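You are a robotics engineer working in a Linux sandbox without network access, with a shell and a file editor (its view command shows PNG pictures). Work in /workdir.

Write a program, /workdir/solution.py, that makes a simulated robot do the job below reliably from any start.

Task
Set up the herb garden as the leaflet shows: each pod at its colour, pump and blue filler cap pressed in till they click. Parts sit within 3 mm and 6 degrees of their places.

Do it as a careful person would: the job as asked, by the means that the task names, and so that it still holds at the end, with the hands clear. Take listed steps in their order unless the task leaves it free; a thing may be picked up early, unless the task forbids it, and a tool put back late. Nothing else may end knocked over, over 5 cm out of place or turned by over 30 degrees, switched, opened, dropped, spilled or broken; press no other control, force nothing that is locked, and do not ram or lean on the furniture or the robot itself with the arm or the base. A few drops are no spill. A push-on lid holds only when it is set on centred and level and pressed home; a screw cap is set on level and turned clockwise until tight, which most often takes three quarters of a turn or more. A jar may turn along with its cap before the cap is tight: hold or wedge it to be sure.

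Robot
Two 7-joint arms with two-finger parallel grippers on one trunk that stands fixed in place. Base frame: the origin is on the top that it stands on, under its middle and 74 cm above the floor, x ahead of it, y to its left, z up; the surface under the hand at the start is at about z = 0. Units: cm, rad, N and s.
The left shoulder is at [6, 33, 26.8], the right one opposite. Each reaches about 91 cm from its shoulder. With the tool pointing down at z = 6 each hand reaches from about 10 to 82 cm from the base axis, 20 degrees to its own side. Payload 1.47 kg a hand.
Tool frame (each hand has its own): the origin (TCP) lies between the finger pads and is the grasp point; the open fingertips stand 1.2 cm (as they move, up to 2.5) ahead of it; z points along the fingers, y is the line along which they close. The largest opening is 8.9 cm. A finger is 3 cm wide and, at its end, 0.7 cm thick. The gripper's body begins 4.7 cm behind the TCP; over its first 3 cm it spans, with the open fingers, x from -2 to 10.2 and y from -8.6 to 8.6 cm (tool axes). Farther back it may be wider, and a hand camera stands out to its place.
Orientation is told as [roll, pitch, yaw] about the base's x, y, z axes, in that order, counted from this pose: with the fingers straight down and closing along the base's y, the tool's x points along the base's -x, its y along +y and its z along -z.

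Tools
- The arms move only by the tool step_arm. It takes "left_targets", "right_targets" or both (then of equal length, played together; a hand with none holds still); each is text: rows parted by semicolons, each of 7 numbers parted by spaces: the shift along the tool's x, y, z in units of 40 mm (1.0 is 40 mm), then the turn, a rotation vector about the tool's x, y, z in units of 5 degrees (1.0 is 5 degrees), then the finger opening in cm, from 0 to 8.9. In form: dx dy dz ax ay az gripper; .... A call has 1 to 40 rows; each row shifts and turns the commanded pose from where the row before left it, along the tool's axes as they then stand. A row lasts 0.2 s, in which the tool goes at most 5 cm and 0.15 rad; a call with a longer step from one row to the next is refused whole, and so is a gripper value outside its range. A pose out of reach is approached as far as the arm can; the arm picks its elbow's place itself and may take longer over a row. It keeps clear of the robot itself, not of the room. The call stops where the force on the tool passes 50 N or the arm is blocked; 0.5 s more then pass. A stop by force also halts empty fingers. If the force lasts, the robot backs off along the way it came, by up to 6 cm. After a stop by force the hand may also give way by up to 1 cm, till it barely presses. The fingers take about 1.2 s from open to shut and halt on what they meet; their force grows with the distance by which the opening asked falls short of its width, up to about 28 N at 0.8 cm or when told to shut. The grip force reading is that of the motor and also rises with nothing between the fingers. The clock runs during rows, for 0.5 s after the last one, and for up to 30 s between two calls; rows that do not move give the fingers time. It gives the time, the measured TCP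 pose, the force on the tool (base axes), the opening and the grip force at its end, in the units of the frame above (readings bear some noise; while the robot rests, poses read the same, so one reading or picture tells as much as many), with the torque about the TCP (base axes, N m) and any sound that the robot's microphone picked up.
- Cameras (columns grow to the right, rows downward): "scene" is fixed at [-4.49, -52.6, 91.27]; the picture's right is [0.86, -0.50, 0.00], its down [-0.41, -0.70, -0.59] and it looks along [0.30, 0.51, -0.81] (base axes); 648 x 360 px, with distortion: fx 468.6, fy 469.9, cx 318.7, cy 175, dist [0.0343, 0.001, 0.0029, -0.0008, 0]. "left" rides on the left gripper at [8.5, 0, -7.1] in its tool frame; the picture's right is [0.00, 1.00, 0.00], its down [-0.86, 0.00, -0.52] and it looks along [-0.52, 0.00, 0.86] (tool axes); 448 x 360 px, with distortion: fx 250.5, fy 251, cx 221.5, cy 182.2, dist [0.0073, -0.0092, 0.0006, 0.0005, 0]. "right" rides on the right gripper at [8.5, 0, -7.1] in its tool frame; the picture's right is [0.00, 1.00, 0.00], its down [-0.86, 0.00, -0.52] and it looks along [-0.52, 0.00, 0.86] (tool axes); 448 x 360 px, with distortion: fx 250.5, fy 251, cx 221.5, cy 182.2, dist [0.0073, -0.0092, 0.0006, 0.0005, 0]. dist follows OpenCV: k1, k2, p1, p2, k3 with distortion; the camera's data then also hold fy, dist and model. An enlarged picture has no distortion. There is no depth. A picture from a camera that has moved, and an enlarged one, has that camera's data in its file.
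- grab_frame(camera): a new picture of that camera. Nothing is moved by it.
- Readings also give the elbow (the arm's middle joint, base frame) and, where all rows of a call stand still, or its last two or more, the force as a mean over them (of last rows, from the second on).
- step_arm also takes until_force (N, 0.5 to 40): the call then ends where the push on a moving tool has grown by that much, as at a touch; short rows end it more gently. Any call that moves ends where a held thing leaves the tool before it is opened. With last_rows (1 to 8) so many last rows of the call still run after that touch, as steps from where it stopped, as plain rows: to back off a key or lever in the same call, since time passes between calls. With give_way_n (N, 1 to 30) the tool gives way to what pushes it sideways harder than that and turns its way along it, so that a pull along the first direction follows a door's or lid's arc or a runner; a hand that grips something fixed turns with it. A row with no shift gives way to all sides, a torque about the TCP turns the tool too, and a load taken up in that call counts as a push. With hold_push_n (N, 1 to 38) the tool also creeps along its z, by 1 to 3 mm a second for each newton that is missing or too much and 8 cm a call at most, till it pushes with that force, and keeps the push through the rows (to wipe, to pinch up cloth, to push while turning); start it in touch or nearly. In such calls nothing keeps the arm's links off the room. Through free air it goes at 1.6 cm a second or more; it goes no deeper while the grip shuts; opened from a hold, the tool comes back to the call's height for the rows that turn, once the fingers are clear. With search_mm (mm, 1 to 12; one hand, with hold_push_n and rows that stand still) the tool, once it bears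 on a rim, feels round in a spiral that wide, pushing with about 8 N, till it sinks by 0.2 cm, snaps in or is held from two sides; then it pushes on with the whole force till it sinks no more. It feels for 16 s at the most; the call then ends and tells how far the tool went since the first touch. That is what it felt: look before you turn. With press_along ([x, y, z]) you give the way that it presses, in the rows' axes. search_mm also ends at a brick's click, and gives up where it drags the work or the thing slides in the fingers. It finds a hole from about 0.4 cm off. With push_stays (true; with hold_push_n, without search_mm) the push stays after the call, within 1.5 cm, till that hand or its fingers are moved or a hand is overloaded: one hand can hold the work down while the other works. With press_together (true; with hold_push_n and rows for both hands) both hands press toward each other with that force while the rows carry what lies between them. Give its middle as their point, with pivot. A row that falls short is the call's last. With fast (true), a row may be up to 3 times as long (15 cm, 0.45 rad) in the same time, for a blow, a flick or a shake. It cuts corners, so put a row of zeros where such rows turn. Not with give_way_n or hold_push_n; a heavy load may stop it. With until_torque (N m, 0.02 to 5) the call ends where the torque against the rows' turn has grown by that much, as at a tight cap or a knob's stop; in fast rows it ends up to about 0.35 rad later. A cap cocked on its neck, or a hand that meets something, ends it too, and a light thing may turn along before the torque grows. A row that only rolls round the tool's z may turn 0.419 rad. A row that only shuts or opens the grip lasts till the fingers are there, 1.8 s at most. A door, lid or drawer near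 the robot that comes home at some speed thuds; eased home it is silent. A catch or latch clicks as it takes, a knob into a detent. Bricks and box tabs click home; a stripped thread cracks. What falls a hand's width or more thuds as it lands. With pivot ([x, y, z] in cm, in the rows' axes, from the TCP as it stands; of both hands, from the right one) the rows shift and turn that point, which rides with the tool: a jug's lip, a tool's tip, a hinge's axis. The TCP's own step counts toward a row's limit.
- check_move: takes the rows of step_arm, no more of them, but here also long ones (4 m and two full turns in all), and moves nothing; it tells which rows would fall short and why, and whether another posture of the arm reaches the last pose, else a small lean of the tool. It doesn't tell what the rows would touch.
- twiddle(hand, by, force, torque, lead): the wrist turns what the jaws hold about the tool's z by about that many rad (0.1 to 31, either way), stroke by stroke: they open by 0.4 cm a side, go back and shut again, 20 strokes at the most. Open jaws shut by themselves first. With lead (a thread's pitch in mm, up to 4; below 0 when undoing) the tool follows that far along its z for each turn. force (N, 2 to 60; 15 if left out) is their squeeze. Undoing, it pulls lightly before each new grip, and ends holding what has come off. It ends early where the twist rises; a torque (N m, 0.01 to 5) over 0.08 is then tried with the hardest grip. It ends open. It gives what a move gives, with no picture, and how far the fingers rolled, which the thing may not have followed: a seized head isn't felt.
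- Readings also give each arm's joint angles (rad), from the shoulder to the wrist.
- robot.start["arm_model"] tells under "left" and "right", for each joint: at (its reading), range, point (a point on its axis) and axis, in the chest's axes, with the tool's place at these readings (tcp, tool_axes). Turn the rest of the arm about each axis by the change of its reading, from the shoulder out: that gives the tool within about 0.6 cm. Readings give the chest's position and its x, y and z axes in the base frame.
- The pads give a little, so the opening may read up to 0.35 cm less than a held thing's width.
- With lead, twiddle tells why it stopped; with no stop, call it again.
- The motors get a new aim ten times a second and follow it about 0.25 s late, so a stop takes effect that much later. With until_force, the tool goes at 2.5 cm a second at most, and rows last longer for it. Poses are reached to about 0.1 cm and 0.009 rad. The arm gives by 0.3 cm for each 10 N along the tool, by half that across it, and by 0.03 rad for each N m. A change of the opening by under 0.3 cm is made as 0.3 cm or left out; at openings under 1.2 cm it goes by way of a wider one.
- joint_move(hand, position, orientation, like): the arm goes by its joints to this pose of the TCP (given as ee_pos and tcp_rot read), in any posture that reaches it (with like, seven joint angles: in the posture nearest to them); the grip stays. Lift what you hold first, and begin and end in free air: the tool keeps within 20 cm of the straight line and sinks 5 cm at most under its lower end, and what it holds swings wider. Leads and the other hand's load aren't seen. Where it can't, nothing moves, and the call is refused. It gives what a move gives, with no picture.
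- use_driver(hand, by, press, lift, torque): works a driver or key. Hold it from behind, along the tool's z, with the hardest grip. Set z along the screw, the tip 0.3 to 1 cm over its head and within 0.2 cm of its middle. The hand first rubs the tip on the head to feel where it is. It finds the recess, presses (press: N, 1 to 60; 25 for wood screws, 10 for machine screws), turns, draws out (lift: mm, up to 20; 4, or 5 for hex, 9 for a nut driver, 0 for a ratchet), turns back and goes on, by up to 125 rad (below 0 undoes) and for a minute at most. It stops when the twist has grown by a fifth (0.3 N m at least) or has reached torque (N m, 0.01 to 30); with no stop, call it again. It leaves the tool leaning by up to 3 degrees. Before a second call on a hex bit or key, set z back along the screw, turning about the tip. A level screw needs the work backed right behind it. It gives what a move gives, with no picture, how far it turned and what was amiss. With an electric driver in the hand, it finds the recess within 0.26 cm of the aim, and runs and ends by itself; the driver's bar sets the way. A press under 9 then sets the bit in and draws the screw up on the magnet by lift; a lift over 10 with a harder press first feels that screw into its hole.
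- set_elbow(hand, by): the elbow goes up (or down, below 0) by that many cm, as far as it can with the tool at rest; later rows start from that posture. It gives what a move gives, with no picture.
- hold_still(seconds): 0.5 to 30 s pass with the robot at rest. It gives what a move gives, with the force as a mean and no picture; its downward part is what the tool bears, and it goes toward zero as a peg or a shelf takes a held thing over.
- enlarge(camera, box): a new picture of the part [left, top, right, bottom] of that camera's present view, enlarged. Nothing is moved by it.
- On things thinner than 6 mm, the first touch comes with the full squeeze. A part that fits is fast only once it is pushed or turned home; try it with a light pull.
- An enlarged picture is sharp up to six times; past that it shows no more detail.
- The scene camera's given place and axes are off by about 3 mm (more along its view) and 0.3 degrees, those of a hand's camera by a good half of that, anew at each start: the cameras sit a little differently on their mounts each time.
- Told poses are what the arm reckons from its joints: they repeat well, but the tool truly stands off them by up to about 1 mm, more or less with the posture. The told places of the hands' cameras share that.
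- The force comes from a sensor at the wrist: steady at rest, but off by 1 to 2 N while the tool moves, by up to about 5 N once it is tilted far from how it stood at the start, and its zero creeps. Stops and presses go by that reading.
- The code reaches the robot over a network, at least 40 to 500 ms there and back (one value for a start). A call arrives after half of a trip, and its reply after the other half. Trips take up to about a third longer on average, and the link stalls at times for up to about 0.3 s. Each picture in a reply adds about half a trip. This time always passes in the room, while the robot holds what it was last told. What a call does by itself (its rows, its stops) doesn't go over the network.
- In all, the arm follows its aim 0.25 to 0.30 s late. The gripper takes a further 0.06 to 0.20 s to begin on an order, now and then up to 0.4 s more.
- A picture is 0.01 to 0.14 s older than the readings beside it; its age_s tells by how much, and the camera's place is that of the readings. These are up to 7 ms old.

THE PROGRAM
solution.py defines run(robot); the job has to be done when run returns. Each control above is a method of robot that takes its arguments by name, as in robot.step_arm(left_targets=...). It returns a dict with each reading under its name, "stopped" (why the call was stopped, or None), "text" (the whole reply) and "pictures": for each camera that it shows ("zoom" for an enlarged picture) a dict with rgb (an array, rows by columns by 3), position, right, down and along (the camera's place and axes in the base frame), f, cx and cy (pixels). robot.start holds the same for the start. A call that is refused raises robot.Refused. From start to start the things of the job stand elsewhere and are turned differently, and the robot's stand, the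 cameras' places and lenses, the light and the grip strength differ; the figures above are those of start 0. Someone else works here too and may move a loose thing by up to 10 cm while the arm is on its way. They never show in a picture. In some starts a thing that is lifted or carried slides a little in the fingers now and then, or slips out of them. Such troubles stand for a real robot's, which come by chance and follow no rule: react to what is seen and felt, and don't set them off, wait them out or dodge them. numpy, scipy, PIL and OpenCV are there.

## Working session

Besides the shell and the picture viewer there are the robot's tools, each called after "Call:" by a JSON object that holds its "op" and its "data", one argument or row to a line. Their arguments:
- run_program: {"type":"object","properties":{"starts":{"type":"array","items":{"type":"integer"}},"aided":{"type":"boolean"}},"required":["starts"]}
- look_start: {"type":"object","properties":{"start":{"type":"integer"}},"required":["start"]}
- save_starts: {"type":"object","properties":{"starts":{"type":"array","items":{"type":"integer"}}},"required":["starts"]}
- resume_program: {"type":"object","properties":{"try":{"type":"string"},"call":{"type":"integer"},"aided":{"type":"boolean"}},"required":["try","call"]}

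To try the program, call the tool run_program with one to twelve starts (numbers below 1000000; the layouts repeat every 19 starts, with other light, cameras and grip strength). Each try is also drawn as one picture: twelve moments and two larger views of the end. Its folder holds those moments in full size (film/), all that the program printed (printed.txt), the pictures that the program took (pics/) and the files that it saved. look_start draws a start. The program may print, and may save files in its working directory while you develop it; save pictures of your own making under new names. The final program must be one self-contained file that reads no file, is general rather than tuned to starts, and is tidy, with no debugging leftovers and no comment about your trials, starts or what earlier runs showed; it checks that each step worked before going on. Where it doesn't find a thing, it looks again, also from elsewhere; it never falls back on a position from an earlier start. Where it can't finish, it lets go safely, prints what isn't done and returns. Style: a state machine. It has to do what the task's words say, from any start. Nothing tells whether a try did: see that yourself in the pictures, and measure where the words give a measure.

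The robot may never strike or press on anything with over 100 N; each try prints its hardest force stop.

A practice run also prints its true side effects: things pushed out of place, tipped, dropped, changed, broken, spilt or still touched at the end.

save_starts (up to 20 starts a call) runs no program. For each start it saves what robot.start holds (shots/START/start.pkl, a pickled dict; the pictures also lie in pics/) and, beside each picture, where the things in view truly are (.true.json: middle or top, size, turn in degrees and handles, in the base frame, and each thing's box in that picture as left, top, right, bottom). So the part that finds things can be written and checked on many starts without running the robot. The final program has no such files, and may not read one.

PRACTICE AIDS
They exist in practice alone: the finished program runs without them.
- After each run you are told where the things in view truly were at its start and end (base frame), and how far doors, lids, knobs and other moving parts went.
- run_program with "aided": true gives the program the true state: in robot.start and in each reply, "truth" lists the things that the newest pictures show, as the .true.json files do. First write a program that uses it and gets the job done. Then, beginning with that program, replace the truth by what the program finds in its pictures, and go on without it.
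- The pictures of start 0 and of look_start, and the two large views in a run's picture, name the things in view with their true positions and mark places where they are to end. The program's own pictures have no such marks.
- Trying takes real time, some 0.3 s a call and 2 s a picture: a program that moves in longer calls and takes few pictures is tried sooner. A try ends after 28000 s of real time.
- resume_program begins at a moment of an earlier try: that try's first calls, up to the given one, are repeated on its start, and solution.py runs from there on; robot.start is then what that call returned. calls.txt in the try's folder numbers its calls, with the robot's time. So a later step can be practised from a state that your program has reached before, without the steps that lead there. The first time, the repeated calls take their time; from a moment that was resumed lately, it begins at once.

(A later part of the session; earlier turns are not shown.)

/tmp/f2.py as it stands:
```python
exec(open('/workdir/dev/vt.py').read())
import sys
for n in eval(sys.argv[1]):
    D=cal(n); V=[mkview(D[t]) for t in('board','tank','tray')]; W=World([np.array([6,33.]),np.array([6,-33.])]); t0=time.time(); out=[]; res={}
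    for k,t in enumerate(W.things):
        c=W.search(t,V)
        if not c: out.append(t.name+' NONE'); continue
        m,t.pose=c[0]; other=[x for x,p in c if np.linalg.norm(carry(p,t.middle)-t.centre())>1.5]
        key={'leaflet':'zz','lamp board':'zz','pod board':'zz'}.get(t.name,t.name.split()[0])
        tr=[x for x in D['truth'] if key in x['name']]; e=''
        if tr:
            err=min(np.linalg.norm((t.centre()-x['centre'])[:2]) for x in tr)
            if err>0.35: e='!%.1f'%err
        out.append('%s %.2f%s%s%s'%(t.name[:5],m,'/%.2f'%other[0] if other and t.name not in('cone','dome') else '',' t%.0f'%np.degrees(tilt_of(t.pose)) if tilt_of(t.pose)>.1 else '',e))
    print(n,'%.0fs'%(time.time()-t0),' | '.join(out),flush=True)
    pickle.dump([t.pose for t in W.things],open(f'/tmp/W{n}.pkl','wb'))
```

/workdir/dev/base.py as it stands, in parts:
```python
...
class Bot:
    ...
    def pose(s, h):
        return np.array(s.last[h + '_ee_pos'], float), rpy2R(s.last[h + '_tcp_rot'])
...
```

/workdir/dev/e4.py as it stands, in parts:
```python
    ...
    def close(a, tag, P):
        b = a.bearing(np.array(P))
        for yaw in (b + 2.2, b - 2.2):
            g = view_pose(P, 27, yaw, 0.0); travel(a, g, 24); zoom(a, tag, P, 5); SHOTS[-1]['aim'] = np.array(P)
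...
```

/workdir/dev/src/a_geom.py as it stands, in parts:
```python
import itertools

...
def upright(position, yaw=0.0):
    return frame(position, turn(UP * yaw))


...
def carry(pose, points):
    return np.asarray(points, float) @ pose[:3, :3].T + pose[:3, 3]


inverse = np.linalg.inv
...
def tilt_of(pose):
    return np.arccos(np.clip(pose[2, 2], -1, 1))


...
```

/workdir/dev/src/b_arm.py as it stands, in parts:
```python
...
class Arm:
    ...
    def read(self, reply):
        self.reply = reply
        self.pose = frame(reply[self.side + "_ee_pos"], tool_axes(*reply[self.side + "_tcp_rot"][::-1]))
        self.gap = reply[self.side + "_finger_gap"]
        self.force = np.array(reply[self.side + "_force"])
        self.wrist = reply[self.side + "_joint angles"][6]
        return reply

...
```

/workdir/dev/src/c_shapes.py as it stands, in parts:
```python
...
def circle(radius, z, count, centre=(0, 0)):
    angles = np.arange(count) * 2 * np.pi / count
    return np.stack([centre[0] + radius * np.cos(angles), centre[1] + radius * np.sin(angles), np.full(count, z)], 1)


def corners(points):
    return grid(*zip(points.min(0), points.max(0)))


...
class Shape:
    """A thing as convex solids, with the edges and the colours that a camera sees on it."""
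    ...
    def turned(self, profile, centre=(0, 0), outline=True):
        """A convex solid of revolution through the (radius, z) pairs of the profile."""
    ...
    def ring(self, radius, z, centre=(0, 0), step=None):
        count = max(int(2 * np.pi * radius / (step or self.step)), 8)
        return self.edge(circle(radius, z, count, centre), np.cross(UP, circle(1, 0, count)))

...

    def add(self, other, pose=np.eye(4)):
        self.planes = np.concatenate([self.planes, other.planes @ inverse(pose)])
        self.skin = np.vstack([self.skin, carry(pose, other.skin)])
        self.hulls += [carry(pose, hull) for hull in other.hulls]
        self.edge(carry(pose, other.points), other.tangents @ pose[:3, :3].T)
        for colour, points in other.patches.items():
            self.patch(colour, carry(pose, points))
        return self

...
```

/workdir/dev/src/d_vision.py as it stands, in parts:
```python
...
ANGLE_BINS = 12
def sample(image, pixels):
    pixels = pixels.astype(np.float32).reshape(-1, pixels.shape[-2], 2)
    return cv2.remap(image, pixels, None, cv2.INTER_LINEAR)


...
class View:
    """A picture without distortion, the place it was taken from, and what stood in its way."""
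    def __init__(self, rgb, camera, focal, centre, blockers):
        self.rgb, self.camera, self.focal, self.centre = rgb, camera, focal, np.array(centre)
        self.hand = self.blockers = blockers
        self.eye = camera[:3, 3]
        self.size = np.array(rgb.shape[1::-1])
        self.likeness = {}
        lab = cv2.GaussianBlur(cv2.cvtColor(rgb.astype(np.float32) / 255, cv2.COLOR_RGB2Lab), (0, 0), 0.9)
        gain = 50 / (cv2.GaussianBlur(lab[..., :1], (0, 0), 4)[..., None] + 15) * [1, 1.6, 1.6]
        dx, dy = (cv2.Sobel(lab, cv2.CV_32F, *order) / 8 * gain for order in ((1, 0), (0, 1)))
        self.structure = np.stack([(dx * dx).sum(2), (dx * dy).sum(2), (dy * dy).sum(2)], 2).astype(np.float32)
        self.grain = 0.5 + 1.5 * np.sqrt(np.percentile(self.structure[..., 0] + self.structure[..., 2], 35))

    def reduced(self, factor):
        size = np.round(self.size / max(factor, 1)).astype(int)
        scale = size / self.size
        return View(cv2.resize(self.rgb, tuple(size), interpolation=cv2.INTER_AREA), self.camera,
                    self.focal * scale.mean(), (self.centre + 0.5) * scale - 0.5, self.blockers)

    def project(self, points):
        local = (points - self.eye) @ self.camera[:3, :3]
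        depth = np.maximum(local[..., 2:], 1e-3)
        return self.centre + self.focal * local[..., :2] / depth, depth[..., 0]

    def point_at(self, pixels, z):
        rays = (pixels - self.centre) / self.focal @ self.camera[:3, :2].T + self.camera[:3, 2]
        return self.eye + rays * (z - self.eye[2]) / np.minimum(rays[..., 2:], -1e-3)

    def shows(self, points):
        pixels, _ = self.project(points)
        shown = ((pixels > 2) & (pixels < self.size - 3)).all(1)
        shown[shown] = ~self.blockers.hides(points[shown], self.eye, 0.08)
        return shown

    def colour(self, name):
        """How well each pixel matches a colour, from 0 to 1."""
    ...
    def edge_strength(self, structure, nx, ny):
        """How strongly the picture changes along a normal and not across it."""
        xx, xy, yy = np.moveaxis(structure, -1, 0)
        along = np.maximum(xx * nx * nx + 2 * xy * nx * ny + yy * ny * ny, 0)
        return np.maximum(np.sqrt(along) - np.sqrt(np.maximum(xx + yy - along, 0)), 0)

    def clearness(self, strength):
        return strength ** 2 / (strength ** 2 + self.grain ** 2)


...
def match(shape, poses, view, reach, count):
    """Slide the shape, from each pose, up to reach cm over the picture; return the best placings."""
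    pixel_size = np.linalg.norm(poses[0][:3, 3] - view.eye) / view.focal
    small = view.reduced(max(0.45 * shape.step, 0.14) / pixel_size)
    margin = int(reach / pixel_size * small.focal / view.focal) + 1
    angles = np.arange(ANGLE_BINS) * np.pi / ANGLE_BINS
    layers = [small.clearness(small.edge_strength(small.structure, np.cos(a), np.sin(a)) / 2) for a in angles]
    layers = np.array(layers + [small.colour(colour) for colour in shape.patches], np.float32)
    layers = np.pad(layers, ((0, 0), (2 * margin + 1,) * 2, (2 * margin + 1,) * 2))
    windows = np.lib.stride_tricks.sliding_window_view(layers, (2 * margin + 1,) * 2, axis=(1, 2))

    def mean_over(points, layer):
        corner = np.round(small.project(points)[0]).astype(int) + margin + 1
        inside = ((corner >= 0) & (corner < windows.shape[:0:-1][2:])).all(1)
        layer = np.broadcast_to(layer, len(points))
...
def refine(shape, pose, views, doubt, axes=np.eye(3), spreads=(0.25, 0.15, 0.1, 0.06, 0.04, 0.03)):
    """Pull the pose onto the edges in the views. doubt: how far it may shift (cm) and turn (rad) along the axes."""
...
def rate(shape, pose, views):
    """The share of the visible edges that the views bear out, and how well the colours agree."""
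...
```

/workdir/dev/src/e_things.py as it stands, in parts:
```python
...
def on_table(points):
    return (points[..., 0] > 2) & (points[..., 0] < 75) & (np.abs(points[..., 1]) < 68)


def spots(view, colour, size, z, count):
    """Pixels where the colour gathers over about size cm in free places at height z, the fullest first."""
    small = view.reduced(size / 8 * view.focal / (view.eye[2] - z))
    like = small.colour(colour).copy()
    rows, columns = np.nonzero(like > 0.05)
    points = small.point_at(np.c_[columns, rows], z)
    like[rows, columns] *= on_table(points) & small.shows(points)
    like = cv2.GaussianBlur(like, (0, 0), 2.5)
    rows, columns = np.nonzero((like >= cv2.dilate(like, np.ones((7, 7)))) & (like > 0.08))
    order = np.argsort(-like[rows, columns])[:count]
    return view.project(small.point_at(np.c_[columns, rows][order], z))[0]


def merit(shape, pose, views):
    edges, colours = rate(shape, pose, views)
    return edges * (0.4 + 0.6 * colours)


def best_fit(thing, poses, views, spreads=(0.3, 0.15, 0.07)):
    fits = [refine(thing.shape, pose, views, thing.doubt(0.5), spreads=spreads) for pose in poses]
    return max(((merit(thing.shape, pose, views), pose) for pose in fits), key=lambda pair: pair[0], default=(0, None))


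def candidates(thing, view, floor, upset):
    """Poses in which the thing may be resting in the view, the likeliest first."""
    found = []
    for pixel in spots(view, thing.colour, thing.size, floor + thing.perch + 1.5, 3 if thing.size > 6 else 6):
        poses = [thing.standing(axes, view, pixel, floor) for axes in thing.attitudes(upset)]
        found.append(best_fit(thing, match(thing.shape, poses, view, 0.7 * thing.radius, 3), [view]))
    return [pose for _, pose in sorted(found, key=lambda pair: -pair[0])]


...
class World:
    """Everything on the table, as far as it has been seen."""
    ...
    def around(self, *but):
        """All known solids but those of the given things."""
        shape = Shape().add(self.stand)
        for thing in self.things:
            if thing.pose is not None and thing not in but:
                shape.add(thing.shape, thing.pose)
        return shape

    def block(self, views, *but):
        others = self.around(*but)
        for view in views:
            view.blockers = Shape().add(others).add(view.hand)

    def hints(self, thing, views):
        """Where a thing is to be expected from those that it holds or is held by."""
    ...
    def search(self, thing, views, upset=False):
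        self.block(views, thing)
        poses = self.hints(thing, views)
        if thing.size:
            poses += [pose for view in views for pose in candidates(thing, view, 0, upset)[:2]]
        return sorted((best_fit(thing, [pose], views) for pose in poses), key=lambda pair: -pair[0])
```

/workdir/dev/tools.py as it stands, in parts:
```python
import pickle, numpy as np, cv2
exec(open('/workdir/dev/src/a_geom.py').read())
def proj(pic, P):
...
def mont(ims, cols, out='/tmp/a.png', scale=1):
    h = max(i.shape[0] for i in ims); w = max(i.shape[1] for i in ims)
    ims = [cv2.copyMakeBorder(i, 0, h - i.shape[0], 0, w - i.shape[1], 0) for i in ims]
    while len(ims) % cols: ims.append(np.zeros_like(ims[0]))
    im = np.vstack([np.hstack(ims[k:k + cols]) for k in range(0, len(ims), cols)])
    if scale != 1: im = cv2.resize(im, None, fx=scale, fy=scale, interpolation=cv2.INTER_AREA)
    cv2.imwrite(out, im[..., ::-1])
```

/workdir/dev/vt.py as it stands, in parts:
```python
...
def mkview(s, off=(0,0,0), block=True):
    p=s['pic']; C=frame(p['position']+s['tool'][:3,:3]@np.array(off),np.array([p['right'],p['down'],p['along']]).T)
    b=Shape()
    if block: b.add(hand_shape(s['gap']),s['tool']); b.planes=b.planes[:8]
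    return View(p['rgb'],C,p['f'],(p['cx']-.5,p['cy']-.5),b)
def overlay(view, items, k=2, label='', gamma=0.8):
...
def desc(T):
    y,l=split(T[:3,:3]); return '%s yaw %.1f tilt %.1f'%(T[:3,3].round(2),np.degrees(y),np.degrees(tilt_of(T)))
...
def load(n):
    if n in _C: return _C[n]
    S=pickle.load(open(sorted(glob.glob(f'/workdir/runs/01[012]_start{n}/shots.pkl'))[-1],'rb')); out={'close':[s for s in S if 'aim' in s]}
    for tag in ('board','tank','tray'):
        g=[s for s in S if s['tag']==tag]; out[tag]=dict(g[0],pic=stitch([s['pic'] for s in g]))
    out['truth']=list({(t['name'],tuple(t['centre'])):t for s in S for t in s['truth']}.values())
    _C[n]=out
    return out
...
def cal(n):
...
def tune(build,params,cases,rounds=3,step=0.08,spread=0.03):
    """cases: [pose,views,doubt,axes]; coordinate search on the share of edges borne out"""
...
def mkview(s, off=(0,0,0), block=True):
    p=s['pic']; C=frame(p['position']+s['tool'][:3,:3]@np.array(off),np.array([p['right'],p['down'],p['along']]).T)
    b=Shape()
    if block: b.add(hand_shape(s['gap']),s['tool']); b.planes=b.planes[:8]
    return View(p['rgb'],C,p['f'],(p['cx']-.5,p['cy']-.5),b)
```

View /tmp/a.png

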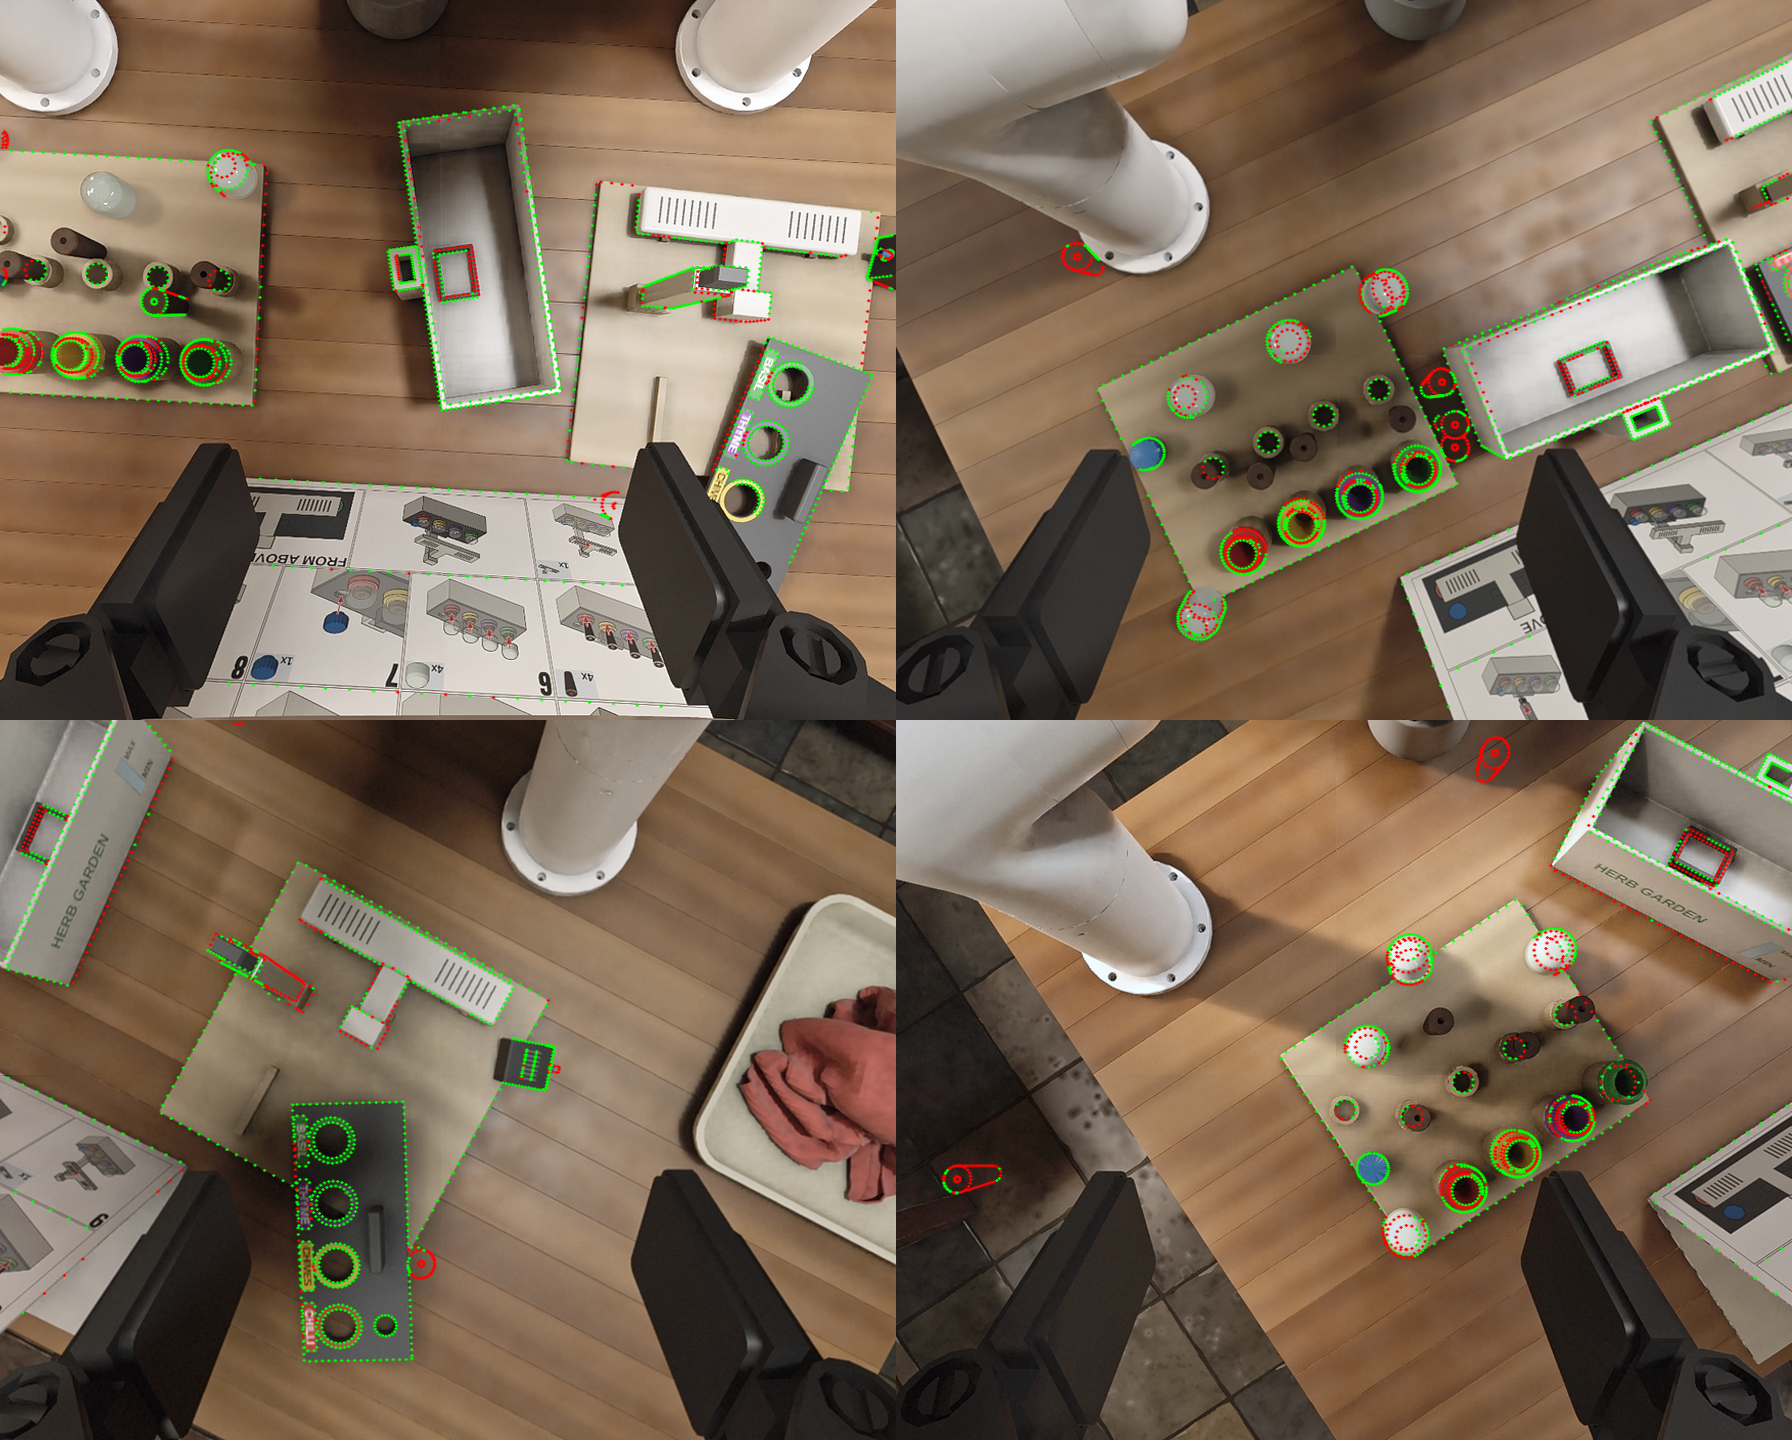

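```bash
cd /workdir/dev; python - <<'E'
s=open('src/e_things.py').read()
old=s[s.index("def spots("):s.index("def best_fit(")]
new='''def spots(view, colour, size, z, count):
    """Pixels where the colour stands out over about size cm in free places at height z, the clearest first."""
    small = view.reduced(size / 8 * view.focal / (view.eye[2] - z))
    like = small.colour(colour).copy()
    rows, columns = np.nonzero(like > 0.05)
    points = small.point_at(np.c_[columns, rows], z)
    like[rows, columns] *= on_table(points) & view.shows(points)
    like = cv2.GaussianBlur(like, (0, 0), 2.5) - 0.9 * cv2.GaussianBlur(like, (0, 0), 7)
    rows, columns = np.nonzero((like >= cv2.dilate(like, np.ones((7, 7)))) & (like > 0.05))
    order = np.argsort(-like[rows, columns])[:count]
    return view.project(small.point_at(np.c_[columns, rows][order], z))[0]


def merit(thing, pose, views):
    """How well the views bear out the thing at this pose, from 0 to 1."""
    edges, colours = rate(thing.shape, pose, views)
    alike = np.concatenate([colour_around(thing.shape, pose, view, thing.colour) for view in views])
    return edges * (0.3 + 0.7 * colours) * (1 - 0.6 * alike.sum() / max(len(alike), 1))


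'''
s=s.replace(old,new).replace("merit(thing.shape, pose, views), pose","merit(thing, pose, views), pose")
s=s.replace('''def candidates(thing, view, floor, upset):
    """Poses in which the thing may be resting in the view, the likeliest first."""
    found = []
    for pixel in spots(view, thing.colour, thing.size, floor + thing.perch + 1.5, 3 if thing.size > 6 else 6):
''','''def candidates(thing, view, pixels, floor, upset):
    """Poses in which the thing may be resting at the pixels, the likeliest first."""
    found = []
    for pixel in pixels:
''')
s=s.replace('''        self.block(views, thing)
        poses = self.hints(thing, views)
        if thing.size:
            poses += [pose for view in views for pose in candidates(thing, view, 0, upset)[:2]]
''','''        poses = self.hints(thing, views)
        for view in views if thing.size else ():
            self.block([view], thing, self.pod_board)
            pixels = spots(view, thing.colour, thing.size, thing.perch + 1.5, 3 if thing.size > 6 else 6)
            self.block([view], thing)
            poses += candidates(thing, view, pixels, 0, upset)[:2]
        self.block(views, thing)
''')
s=s.replace('''            view.blockers = Shape().add(others).add(view.hand)''','''            view.blockers = Shape().fill(others).fill(view.hand)''').replace("shape = Shape().add(self.stand)","shape = Shape().fill(self.stand)").replace("                shape.add(thing.shape, thing.pose)","                shape.fill(thing.shape, thing.pose)")
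open('src/e_things.py','w').write(s)
s=open('src/c_shapes.py').read()
s=s.replace('''    def add(self, other, pose=np.eye(4)):
        self.planes = np.concatenate([self.planes, other.planes @ inverse(pose)])
''','''    def fill(self, other, pose=np.eye(4)):
        """Take in the solids of another shape."""
        self.planes = np.concatenate([self.planes, other.planes @ inverse(pose)])
        return self

    def add(self, other, pose=np.eye(4)):
        self.fill(other, pose)
''')
open('src/c_shapes.py','w').write(s)
s=open('src/d_vision.py').read()
s=s.replace('''        self.likeness = {}
''','''        self.likeness, self.smaller = {}, {}
''')
s=s.replace('''        size = np.round(self.size / max(factor, 1)).astype(int)
        scale = size / self.size
        return View(cv2.resize(self.rgb, tuple(size), interpolation=cv2.INTER_AREA), self.camera,
                    self.focal * scale.mean(), (self.centre + 0.5) * scale - 0.5, self.blockers)
''','''        level = round(4 * np.log2(max(factor, 1)))
        if level not in self.smaller:
            size = np.round(self.size / 2 ** (level / 4)).astype(int)
            scale = size / self.size
            self.smaller[level] = View(cv2.resize(self.rgb, tuple(size), interpolation=cv2.INTER_AREA), self.camera,
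                                       self.focal * scale.mean(), (self.centre + 0.5) * scale - 0.5, self.hand)
        return self.smaller[level]

    @functools.cached_property
    def edge_maps(self):
        angles = np.arange(ANGLE_BINS) * np.pi / ANGLE_BINS
        return [self.clearness(self.edge_strength(self.structure, np.cos(a), np.sin(a)) / 2).astype(np.float32) for a in angles]
''')
old=s[s.index("    angles = np.arange(ANGLE_BINS) * np.pi / ANGLE_BINS\n    layers"):s.index("    found = []\n    for pose in poses:")]
new='''    layers = small.edge_maps + [small.colour(colour) for colour in shape.patches]
    shifts = np.arange(-margin, margin + 1)

    def mean_over(points, layer):
        return sum(cv2.getRectSubPix(layers[k], (len(shifts),) * 2, pixel)
                   for k, pixel in zip(np.broadcast_to(layer, len(points)), small.project(points)[0])) / max(len(points), 1)

'''
# keep the windowed version, but crop the layers to what is needed
new='''    layers = small.edge_maps + [small.colour(colour) for colour in shape.patches]
    outline = small.project(np.vstack([carry(pose, corners(shape.skin)) for pose in poses]))[0]
    low = np.maximum(outline.min(0) - 2, -margin).astype(int) - margin
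    size = np.maximum(np.minimum(outline.max(0) + 3, small.size + margin).astype(int) + margin - low, 2 * margin + 1)
    layers = np.array([cv2.warpAffine(layer, np.c_[np.eye(2), -low], tuple(size), flags=cv2.INTER_NEAREST) for layer in layers])
    windows = np.lib.stride_tricks.sliding_window_view(layers, (2 * margin + 1,) * 2, axis=(1, 2))

    def mean_over(points, layer):
        corner = np.round(small.project(points)[0]).astype(int) - margin - low
        inside = ((corner >= 0) & (corner < size - 2 * margin)).all(1)
        layer = np.broadcast_to(layer, len(points))
        return windows[layer[inside], corner[inside, 1], corner[inside, 0]].sum(0) / max(len(points), 1)

'''
s=s.replace(old,new)
s+='''

def colour_around(shape, pose, view, colour):
    """How well the colour matches at places just outside the shape's outline."""
    pixels, depth = view.project(carry(pose, shape.skin))
    middle = pixels.mean(0)
    ways = circle(1, 0, 20)[:, :2]
    around = pixels[((pixels - middle) @ ways.T).argmax(0)] + ways * 0.5 * view.focal / depth.mean()
    around = around[view.shows(view.point_at(around, pose[2, 3]))]
    return sample(view.colour(colour), around)[0] if len(around) else np.zeros(0)
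'''
open('src/d_vision.py','w').write(s)
s=open('src/a_geom.py').read().replace("import itertools","import functools\nimport itertools")
open('src/a_geom.py','w').write(s)
E
export OMP_NUM_THREADS=1 OPENBLAS_NUM_THREADS=1; python -m cProfile -o /tmp/prof /tmp/f2.py "(20,24)" & python /tmp/f2.py "(21,30)"; wait; python -c "
import pstats; pstats.Stats('/tmp/prof').sort_stats('tottime').print_stats(14)" | tail -20 | cut -c1-150
```

```text
21 23s tank 0.59/0.10 | leafl 0.63 | deck 0.72/0.09!0.4 | hood 0.49/0.11 | lamp  0.33/0.31 | green 0.51 | purpl 0.51 | yello 0.59/0.31 | red p 0.48/0.36 | pod b 0.18/0.15 | cap 0.68/0.14 t13 | pump 0.53/0.36 t77 | post 0.42/0.16 | cone 0.71 t6 | cone 0.71!0.4 | cone 0.69 | cone 0.60 | dome 0.39 t17!0.6 | dome 0.30 t11!0.4 | dome 0.29 t11!0.4 | dome 0.29 t7
20 25s tank 0.60/0.14 | leafl 0.59 | deck 0.67/0.11 | hood 0.44/0.27 | lamp  0.37/0.23 | green 0.55/0.41 t43!57.0 | purpl 0.34/0.06 t6 | yello 0.51/0.17 | red p 0.45/0.06 | pod b 0.37/0.09 | cap 0.56/0.18 t59 | pump 0.56/0.29 | post 0.24/0.23 t7!10.8 | cone 0.60 | cone 0.56 | cone 0.45 | cone 0.26 | dome 0.43 | dome 0.42 t22 | dome 0.38 | dome 0.35
30 22s tank 0.24/0.10!2.7 | leafl 0.41/0.39 | deck 0.74/0.07 | hood 0.47/0.31 | lamp  0.39/0.21 | green 0.39 | purpl 0.46 | yello 0.48/0.31 t6 | red p 0.54/0.34!0.4 | pod b 0.37/0.09 | cap 0.80 t25 | pump 0.37/0.19 t94!0.4 | post 0.47/0.28 | cone 0.65 t7!0.4 | cone 0.58 | cone 0.47 t6!0.4 | cone 0.38!0.4 | dome 0.53 t17!0.5 | dome 0.47 t18!0.4 | dome 0.32 t7 | dome 0.39 t24!1.8
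24 25s tank 0.66/0.22 | leafl 0.80/0.56 | deck 0.67/0.09 | hood 0.53/0.30 | lamp  0.38/0.25 | green 0.58 | purpl 0.56 | yello 0.60/0.20 | red p 0.54/0.11 | pod b 0.48/0.13 | cap 0.72/0.17 | pump 0.65/0.35 | post 0.12/0.11!46.0 | cone 0.73 | cone 0.66!0.4 | cone 0.64 | cone 0.60 | dome 0.54 t18!0.6 | dome 0.53 t18 | dome 0.37 t15 | dome 0.36 t20
   Ordered by: internal time
   List reduced from 2338 to 14 due to restriction <14>

   ncalls  tottime  percall  cumtime  percall filename:lineno(function)
   838205   12.874    0.000   12.874    0.000 {method 'reduce' of 'numpy.ufunc' objects}
    70818    7.920    0.000   21.033    0.000 <string>:114(hides)
    38976    2.817    0.000    4.749    0.000 <string>:143(mean_over)
   176748    2.668    0.000    2.850    0.000 <string>:22(heights)
   184608    2.451    0.000    2.451    0.000 <string>:67(project)
    27210    1.989    0.000   11.799    0.000 <string>:104(edges_seen)
    12199    1.588    0.000    1.772    0.000 <string>:94(edge_strength)
    12654    1.199    0.000   12.108    0.001 <string>:163(edge_offsets)
     4496    0.767    0.000    2.489    0.001 <string>:82(colour)
   188537    0.735    0.000    0.773    0.000 <string>:51(carry)
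    15357    0.548    0.000    0.548    0.000 {remap}
      756    0.536    0.001    0.536    0.001 {GaussianBlur}
      486    0.512    0.001   19.889    0.041 <string>:131(match)
```

```bash
cd /workdir/dev; cat > /tmp/f4.py <<'E'
exec(open('/workdir/dev/vt.py').read())
W=World([np.array([6,33.]),np.array([6,-33.])]); out=[]; ims=[]
for n in range(20,38):
    D=cal(n); C=D['close']
    for a,b in zip(C[::2],C[1::2]):
        t={'dome':W.domes[0],'cap':W.cap,'pump':W.pump}[a['tag']]; V=[mkview(a),mkview(b)]
        poses=[p for v in V for p in candidates(t,v,[v.project(a['aim'])[0]],0,False)]
        m,p=best_fit(t,poses,V,(0.3,0.2,0.12,0.07,0.04))
        out.append((n,a['tag'],a,b,p,m))
        tr=[x for x in D['truth'] if a['tag'] in x['name'] and np.linalg.norm((x['centre']-a['aim'])[:2])<3]
        print(n,a['tag'],'%.2f'%m,desc(p),carry(p,t.middle),[(x['centre'],x['tilt']) for x in tr][:1])
pickle.dump(out,open('/tmp/close.pkl','wb'))
E
python /tmp/f4.py | cut -c1-130 | head -70
```

```text
20 dome 0.56 [ 21.17 -12.68   0.5 ] yaw -79.1 tilt 21.5 [ 20.62 -12.68   1.9 ] [([20.7, -12.6, 2.1], 21)]
20 dome 0.50 [26.53 -1.1   0.61] yaw -2.2 tilt 0.9 [26.52 -1.08  2.11] [([26.5, -1.0, 2.3], 0)]
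20 cap 0.76 [ 36.16 -24.99   0.65] yaw -78.7 tilt 5.1 [ 36.08 -25.02   1.65] []
20 pump 0.56 [26.43 53.57  0.77] yaw 94.8 tilt 0.2 [26.43 53.56  3.37] []
21 dome 0.42 [ 18.56 -15.32   0.54] yaw 1.9 tilt 5.6 [ 18.51 -15.19   2.03] [([18.6, -15.2, 2.3], 0)]
21 dome 0.40 [ 34.8  -40.17   0.55] yaw 5.9 tilt 2.2 [ 34.81 -40.22   2.05] [([34.9, -40.2, 2.3], 0)]
21 cap 0.75 [ 27.68 -37.96   0.61] yaw 1.9 tilt 5.3 [ 27.68 -37.87   1.6 ] []
21 pump 0.54 [27.36 49.21  1.13] yaw -14.6 tilt 77.3 [26.66 46.77  1.7 ] []
22 dome 0.42 [ 35.85 -39.66   0.37] yaw -0.7 tilt 18.2 [ 35.92 -40.12   1.8 ] [([35.9, -40.2, 2.0], 16)]
22 dome 0.46 [ 20.91 -13.16   0.37] yaw -108.2 tilt 18.1 [ 20.49 -12.96   1.79] [([20.5, -13.0, 1.9], 14)]
22 cap 0.77 [ 28.23 -39.21   0.47] yaw 5.3 tilt 47.0 [ 28.25 -39.95   1.15] []
22 pump 0.43 [28.21 50.79  1.64] yaw -23.0 tilt 82.8 [26.93 48.55  1.97] []
23 dome 0.41 [ 19.82 -40.43   0.42] yaw -6.2 tilt 17.8 [ 19.57 -40.81   1.85] [([19.6, -40.7, 2.0], 17)]
23 dome 0.43 [ 17.78 -24.75   0.33] yaw -95.9 tilt 16.4 [ 17.36 -24.74   1.77] [([17.3, -24.7, 1.9], 16)]
23 cap 0.81 [ 27.03 -38.43   0.73] yaw 139.6 tilt 4.8 [ 26.94 -38.42   1.73] []
23 pump 0.31 [27.94 44.81  2.19] yaw -141.1 tilt 100.6 [26.55 46.96  1.71] []
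24 dome 0.53 [ 24.24 -17.17   0.27] yaw -154.0 tilt 21.4 [ 24.21 -16.62   1.67] [([24.3, -16.7, 1.9], 15)]
24 dome 0.43 [ 42.01 -45.92   0.29] yaw 0.5 tilt 16.0 [ 42.29 -46.23   1.73] [([42.3, -46.3, 1.9], 15)]
24 cap 0.76 [ 26.86 -43.18   0.69] yaw 3.4 tilt 5.0 [ 26.8  -43.12   1.69] []
24 pump 0.10 [12.16 33.5   1.75] yaw 135.8 tilt 78.3 [10.6  35.51  2.27] []
25 dome 0.38 [ 23.27 -21.29   0.34] yaw -0.6 tilt 16.2 [ 22.85 -21.26   1.78] [([22.9, -21.3, 1.9], 15)]
25 dome 0.27 [ 28.71 -27.56   0.66] yaw 2.5 tilt 1.5 [ 28.71 -27.6    2.16] [([28.7, -27.6, 2.3], 0)]
25 cap 0.73 [ 33.5  -46.07   0.51] yaw -31.7 tilt 46.5 [ 33.51 -46.79   1.2 ] []
25 pump 0.52 [28.2  38.1   2.02] yaw 174.6 tilt 90.1 [28.44 40.69  2.02] []
26 dome 0.44 [ 24.77 -19.16   0.43] yaw 171.3 tilt 23.2 [ 24.76 -18.57   1.81] [([24.8, -18.6, 1.9], 15)]
26 dome 0.38 [ 24.74 -28.92   0.67] yaw -169.8 tilt 5.7 [ 24.79 -28.78   2.16] [([24.8, -28.8, 2.3], 0)]
26 cap 0.67 [ 24.05 -46.76   0.7 ] yaw 53.8 tilt 3.8 [ 24.04 -46.82   1.7 ] []
26 pump 0.41 [38.44 40.3   1.73] yaw -60.0 tilt 85.7 [35.95 39.57  1.93] []
27 dome 0.41 [ 21.84 -17.14   0.58] yaw -116.2 tilt 23.4 [ 21.34 -16.82   1.96] [([21.4, -16.8, 2.1], 20)]
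27 dome 0.38 [ 21.48 -26.38   0.58] yaw -92.4 tilt 24.3 [ 20.87 -26.48   1.95] [([21.0, -26.4, 2.1], 20)]
27 cap 0.73 [ 37.59 -40.39   0.63] yaw -78.6 tilt 6.3 [ 37.61 -40.28   1.62] []
27 pump 0.15 [38.83 34.49  2.76] yaw -95.0 tilt 115.3 [36.48 34.45  1.65] []
28 dome 0.46 [ 23.87 -31.77   0.4 ] yaw -67.0 tilt 18.4 [ 23.46 -32.     1.82] [([23.6, -31.9, 2.0], 17)]
28 dome 0.43 [24.62 -6.16  0.66] yaw 2.0 tilt 4.6 [24.7  -6.25  2.15] [([24.8, -6.1, 2.3], 0)]
28 cap 0.77 [ 39.69 -30.47   0.71] yaw 5.4 tilt 4.9 [ 39.64 -30.39   1.71] []
28 pump 0.51 [21.65 56.2   1.36] yaw -36.9 tilt 89.3 [20.07 54.13  1.39] []
29 dome 0.43 [ 35.31 -36.77   0.42] yaw 1.9 tilt 20.3 [ 35.36 -37.29   1.82] [([35.4, -37.2, 2.0], 17)]
29 dome 0.44 [22.8  -8.22  0.57] yaw 0.3 tilt 5.5 [22.71 -8.11  2.07] [([22.7, -8.1, 2.3], 0)]
29 cap 0.71 [ 30.35 -34.38   0.6 ] yaw -83.6 tilt 5.8 [ 30.29 -34.3    1.6 ] []
29 pump 0.38 [32.31 50.63  2.04] yaw -119.8 tilt 97.4 [30.3  52.25  1.7 ] []
30 dome 0.50 [ 41.85 -46.32   0.5 ] yaw 2.2 tilt 21.0 [ 41.86 -46.86   1.9 ] [([41.8, -47.0, 2.0], 18)]
30 dome 0.48 [ 22.05 -46.78   0.34] yaw 2.4 tilt 15.3 [ 21.83 -47.11   1.79] [([21.8, -47.2, 1.9], 13)]
30 cap 0.69 [ 35.73 -47.66   1.29] yaw 4.8 tilt 90.0 [ 35.78 -48.65   1.29] []
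30 pump 0.37 [28.37 37.96  2.21] yaw -156.5 tilt 105.8 [27.57 40.33  1.5 ] [([27.6, 40.1, 2.0], 106)]
31 dome 0.40 [ 18.92 -14.2    0.38] yaw 4.7 tilt 17.9 [ 18.83 -13.75   1.81] [([18.9, -13.7, 1.9], 14)]
31 dome 0.37 [ 18.81 -22.24   0.65] yaw 2.0 tilt 2.1 [ 18.85 -22.28   2.15] [([18.9, -22.2, 2.3], 0)]
31 cap 0.67 [ 27.18 -43.64   1.38] yaw 11.8 tilt 90.0 [ 27.21 -44.64   1.38] []
31 pump 0.48 [29.67 37.99  0.87] yaw 88.1 tilt 0.8 [29.68 37.96  3.47] []
32 dome 0.44 [ 36.64 -46.     0.58] yaw -0.7 tilt 21.7 [ 36.66 -46.55   1.97] [([36.7, -46.4, 1.9], 15)]
32 dome 0.43 [ 21.57 -19.45   0.63] yaw 3.6 tilt 6.9 [ 21.41 -19.37   2.12] [([21.5, -19.3, 2.3], 0)]
32 cap 0.71 [ 29.82 -40.67   0.83] yaw -1.5 tilt 3.6 [ 29.82 -40.61   1.83] []
32 pump 0.60 [32.11 35.84  0.76] yaw 87.5 tilt 0.1 [32.11 35.83  3.36] []
33 dome 0.46 [ 21.95 -44.75   0.35] yaw 0.8 tilt 19.2 [ 21.92 -45.24   1.77] [([21.9, -45.3, 2.0], 16)]
33 dome 0.50 [ 23.61 -21.07   0.56] yaw -0.2 tilt 4.0 [ 23.56 -20.98   2.06] [([23.6, -21.0, 2.3], 0)]
33 cap 0.73 [ 27.43 -41.92   0.66] yaw 2.6 tilt 5.3 [ 27.34 -41.9    1.66] []
33 pump 0.49 [30.49 44.68  1.12] yaw -5.5 tilt 73.6 [30.38 42.19  1.86] []
34 dome 0.44 [ 39.54 -41.5    0.58] yaw 8.5 tilt 24.2 [ 39.6  -42.11   1.95] [([39.6, -42.2, 2.1], 22)]
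34 dome 0.49 [ 18.54 -14.71   0.35] yaw -1.1 tilt 19.3 [ 18.15 -14.4    1.77] [([18.2, -14.5, 1.9], 14)]
34 cap 0.72 [ 26.42 -42.34  -0.04] yaw 2.5 tilt 10.4 [ 26.47 -42.51   0.94] []
34 pump 0.51 [28.08 39.03  0.77] yaw 96.4 tilt 0.3 [28.07 39.04  3.37] []
35 dome 0.39 [20.44 -9.45  0.3 ] yaw 159.1 tilt 18.5 [20.33 -8.98  1.72] [([20.3, -8.9, 2.0], 17)]
35 dome 0.42 [ 20.13 -36.79   0.24] yaw -1.9 tilt 17.6 [ 20.01 -37.23   1.67] [([20.0, -37.2, 2.0], 16)]
35 cap 0.75 [ 26.89 -37.53  -0.19] yaw -1.4 tilt 8.1 [ 26.86 -37.67   0.8 ] []
35 pump 0.32 [29.66 49.21  2.4 ] yaw -126.4 tilt 101.0 [27.83 50.99  1.91] []
36 dome 0.37 [29.13 -6.2   0.66] yaw 2.2 tilt 5.8 [29.04 -6.07  2.15] [([29.1, -6.0, 2.3], 0)]
36 dome 0.36 [ 26.67 -14.14   0.61] yaw 3.9 tilt 7.9 [ 26.65 -13.94   2.1 ] [([26.7, -13.9, 2.3], 0)]
36 cap 0.75 [ 31.65 -34.41  -0.16] yaw -27.0 tilt 2.8 [ 31.69 -34.44   0.84] []
37 dome 0.41 [ 20.01 -19.38   0.37] yaw -98.4 tilt 18.2 [ 19.54 -19.33   1.8 ] [([19.5, -19.3, 2.0], 19)]
37 dome 0.42 [ 21.46 -43.72   0.26] yaw -21.1 tilt 17.2 [ 21.2  -44.08   1.69] [([21.2, -44.0, 1.9], 15)]
37 cap 0.74 [ 35.18 -44.98  -0.27] yaw -4.7 tilt 1.6 [ 35.2  -45.     0.73] []
```

```bash
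cd /workdir/dev; cat > /tmp/d3.py <<'E'
exec(open('/workdir/dev/vt.py').read())
import sys,inspect
O=pickle.load(open('/tmp/close.pkl','rb'))
def go(f,c): return tune(f,{k:v.default for k,v in inspect.signature(f).parameters.items()},c)
def dome(r=2.0,z1=1.9,r2=1.75,z2=2.5,r3=1.15,z3=2.9,ri=1.78,za=1.9,ra=1.78,rb=1.05,zb=2.7):
    return Shape(clear=True).turned([(r,0),(r,z1),(r2,z2),(r3,z3),(0.3,3.0)]).ring(ri,0,step=.5).ring(ra,za,step=.5).ring(rb,zb,step=.5)
def cap(rp=.95,hp=.6,r=1.38,h=2.0,rt=1.38,bv=.1):
    return Shape(0.2).turned([(rp,0),(rp,hp)]).turned([(r,hp),(r,h-bv),(rt,h)])
cases=[]
for n,tag,a,b,p,m in O:
    if tag!=sys.argv[1]: continue
    V=[mkview(a),mkview(b)]
    if tilt_of(p)<.19:
        c=carry(p,[0,0,1.4]); z=.8 if p[2,3]>.3 else 0
        if tag=='cap' and n in(24,32): continue
        cases.append([upright([c[0],c[1],z]),V,[.15,.15,.02,.002,.002,.02],np.eye(3)])
    elif tag=='cap': cases.append([p,V,[.15,.15,.15,.05,.05,.05],np.eye(3)])
f={'dome':dome,'cap':cap}[sys.argv[1]]
P=go(f,cases); sh=f(**P)
mont([overlay(v,[(sh,refine(sh,c[0],c[1],c[2]))],k=1) for c in cases[:4] for v in c[1]],4,out='/tmp/%s.png'%sys.argv[1])
E
export OMP_NUM_THREADS=1 OPENBLAS_NUM_THREADS=1; python /tmp/d3.py dome & python /tmp/d3.py cap; wait; python -c "
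import cv2,numpy as np; cv2.imwrite('/tmp/a.png',np.vstack([cv2.imread('/tmp/dome.png'),cv2.imread('/tmp/cap.png')]))"
```

```text
cap 16 0.528->0.689 {'rp': 0.93, 'hp': 0.56, 'r': 1.42, 'h': 1.9, 'rt': 1.34, 'bv': 0.12}
dome 12 0.228->0.461 {'r': 1.96, 'z1': 1.78, 'r2': 1.67, 'z2': 2.5, 'r3': 1.15, 'z3': 2.9, 'ri': 1.74, 'za': 2.28, 'ra': 1.8, 'rb': 1.03, 'zb': 2.64}
```

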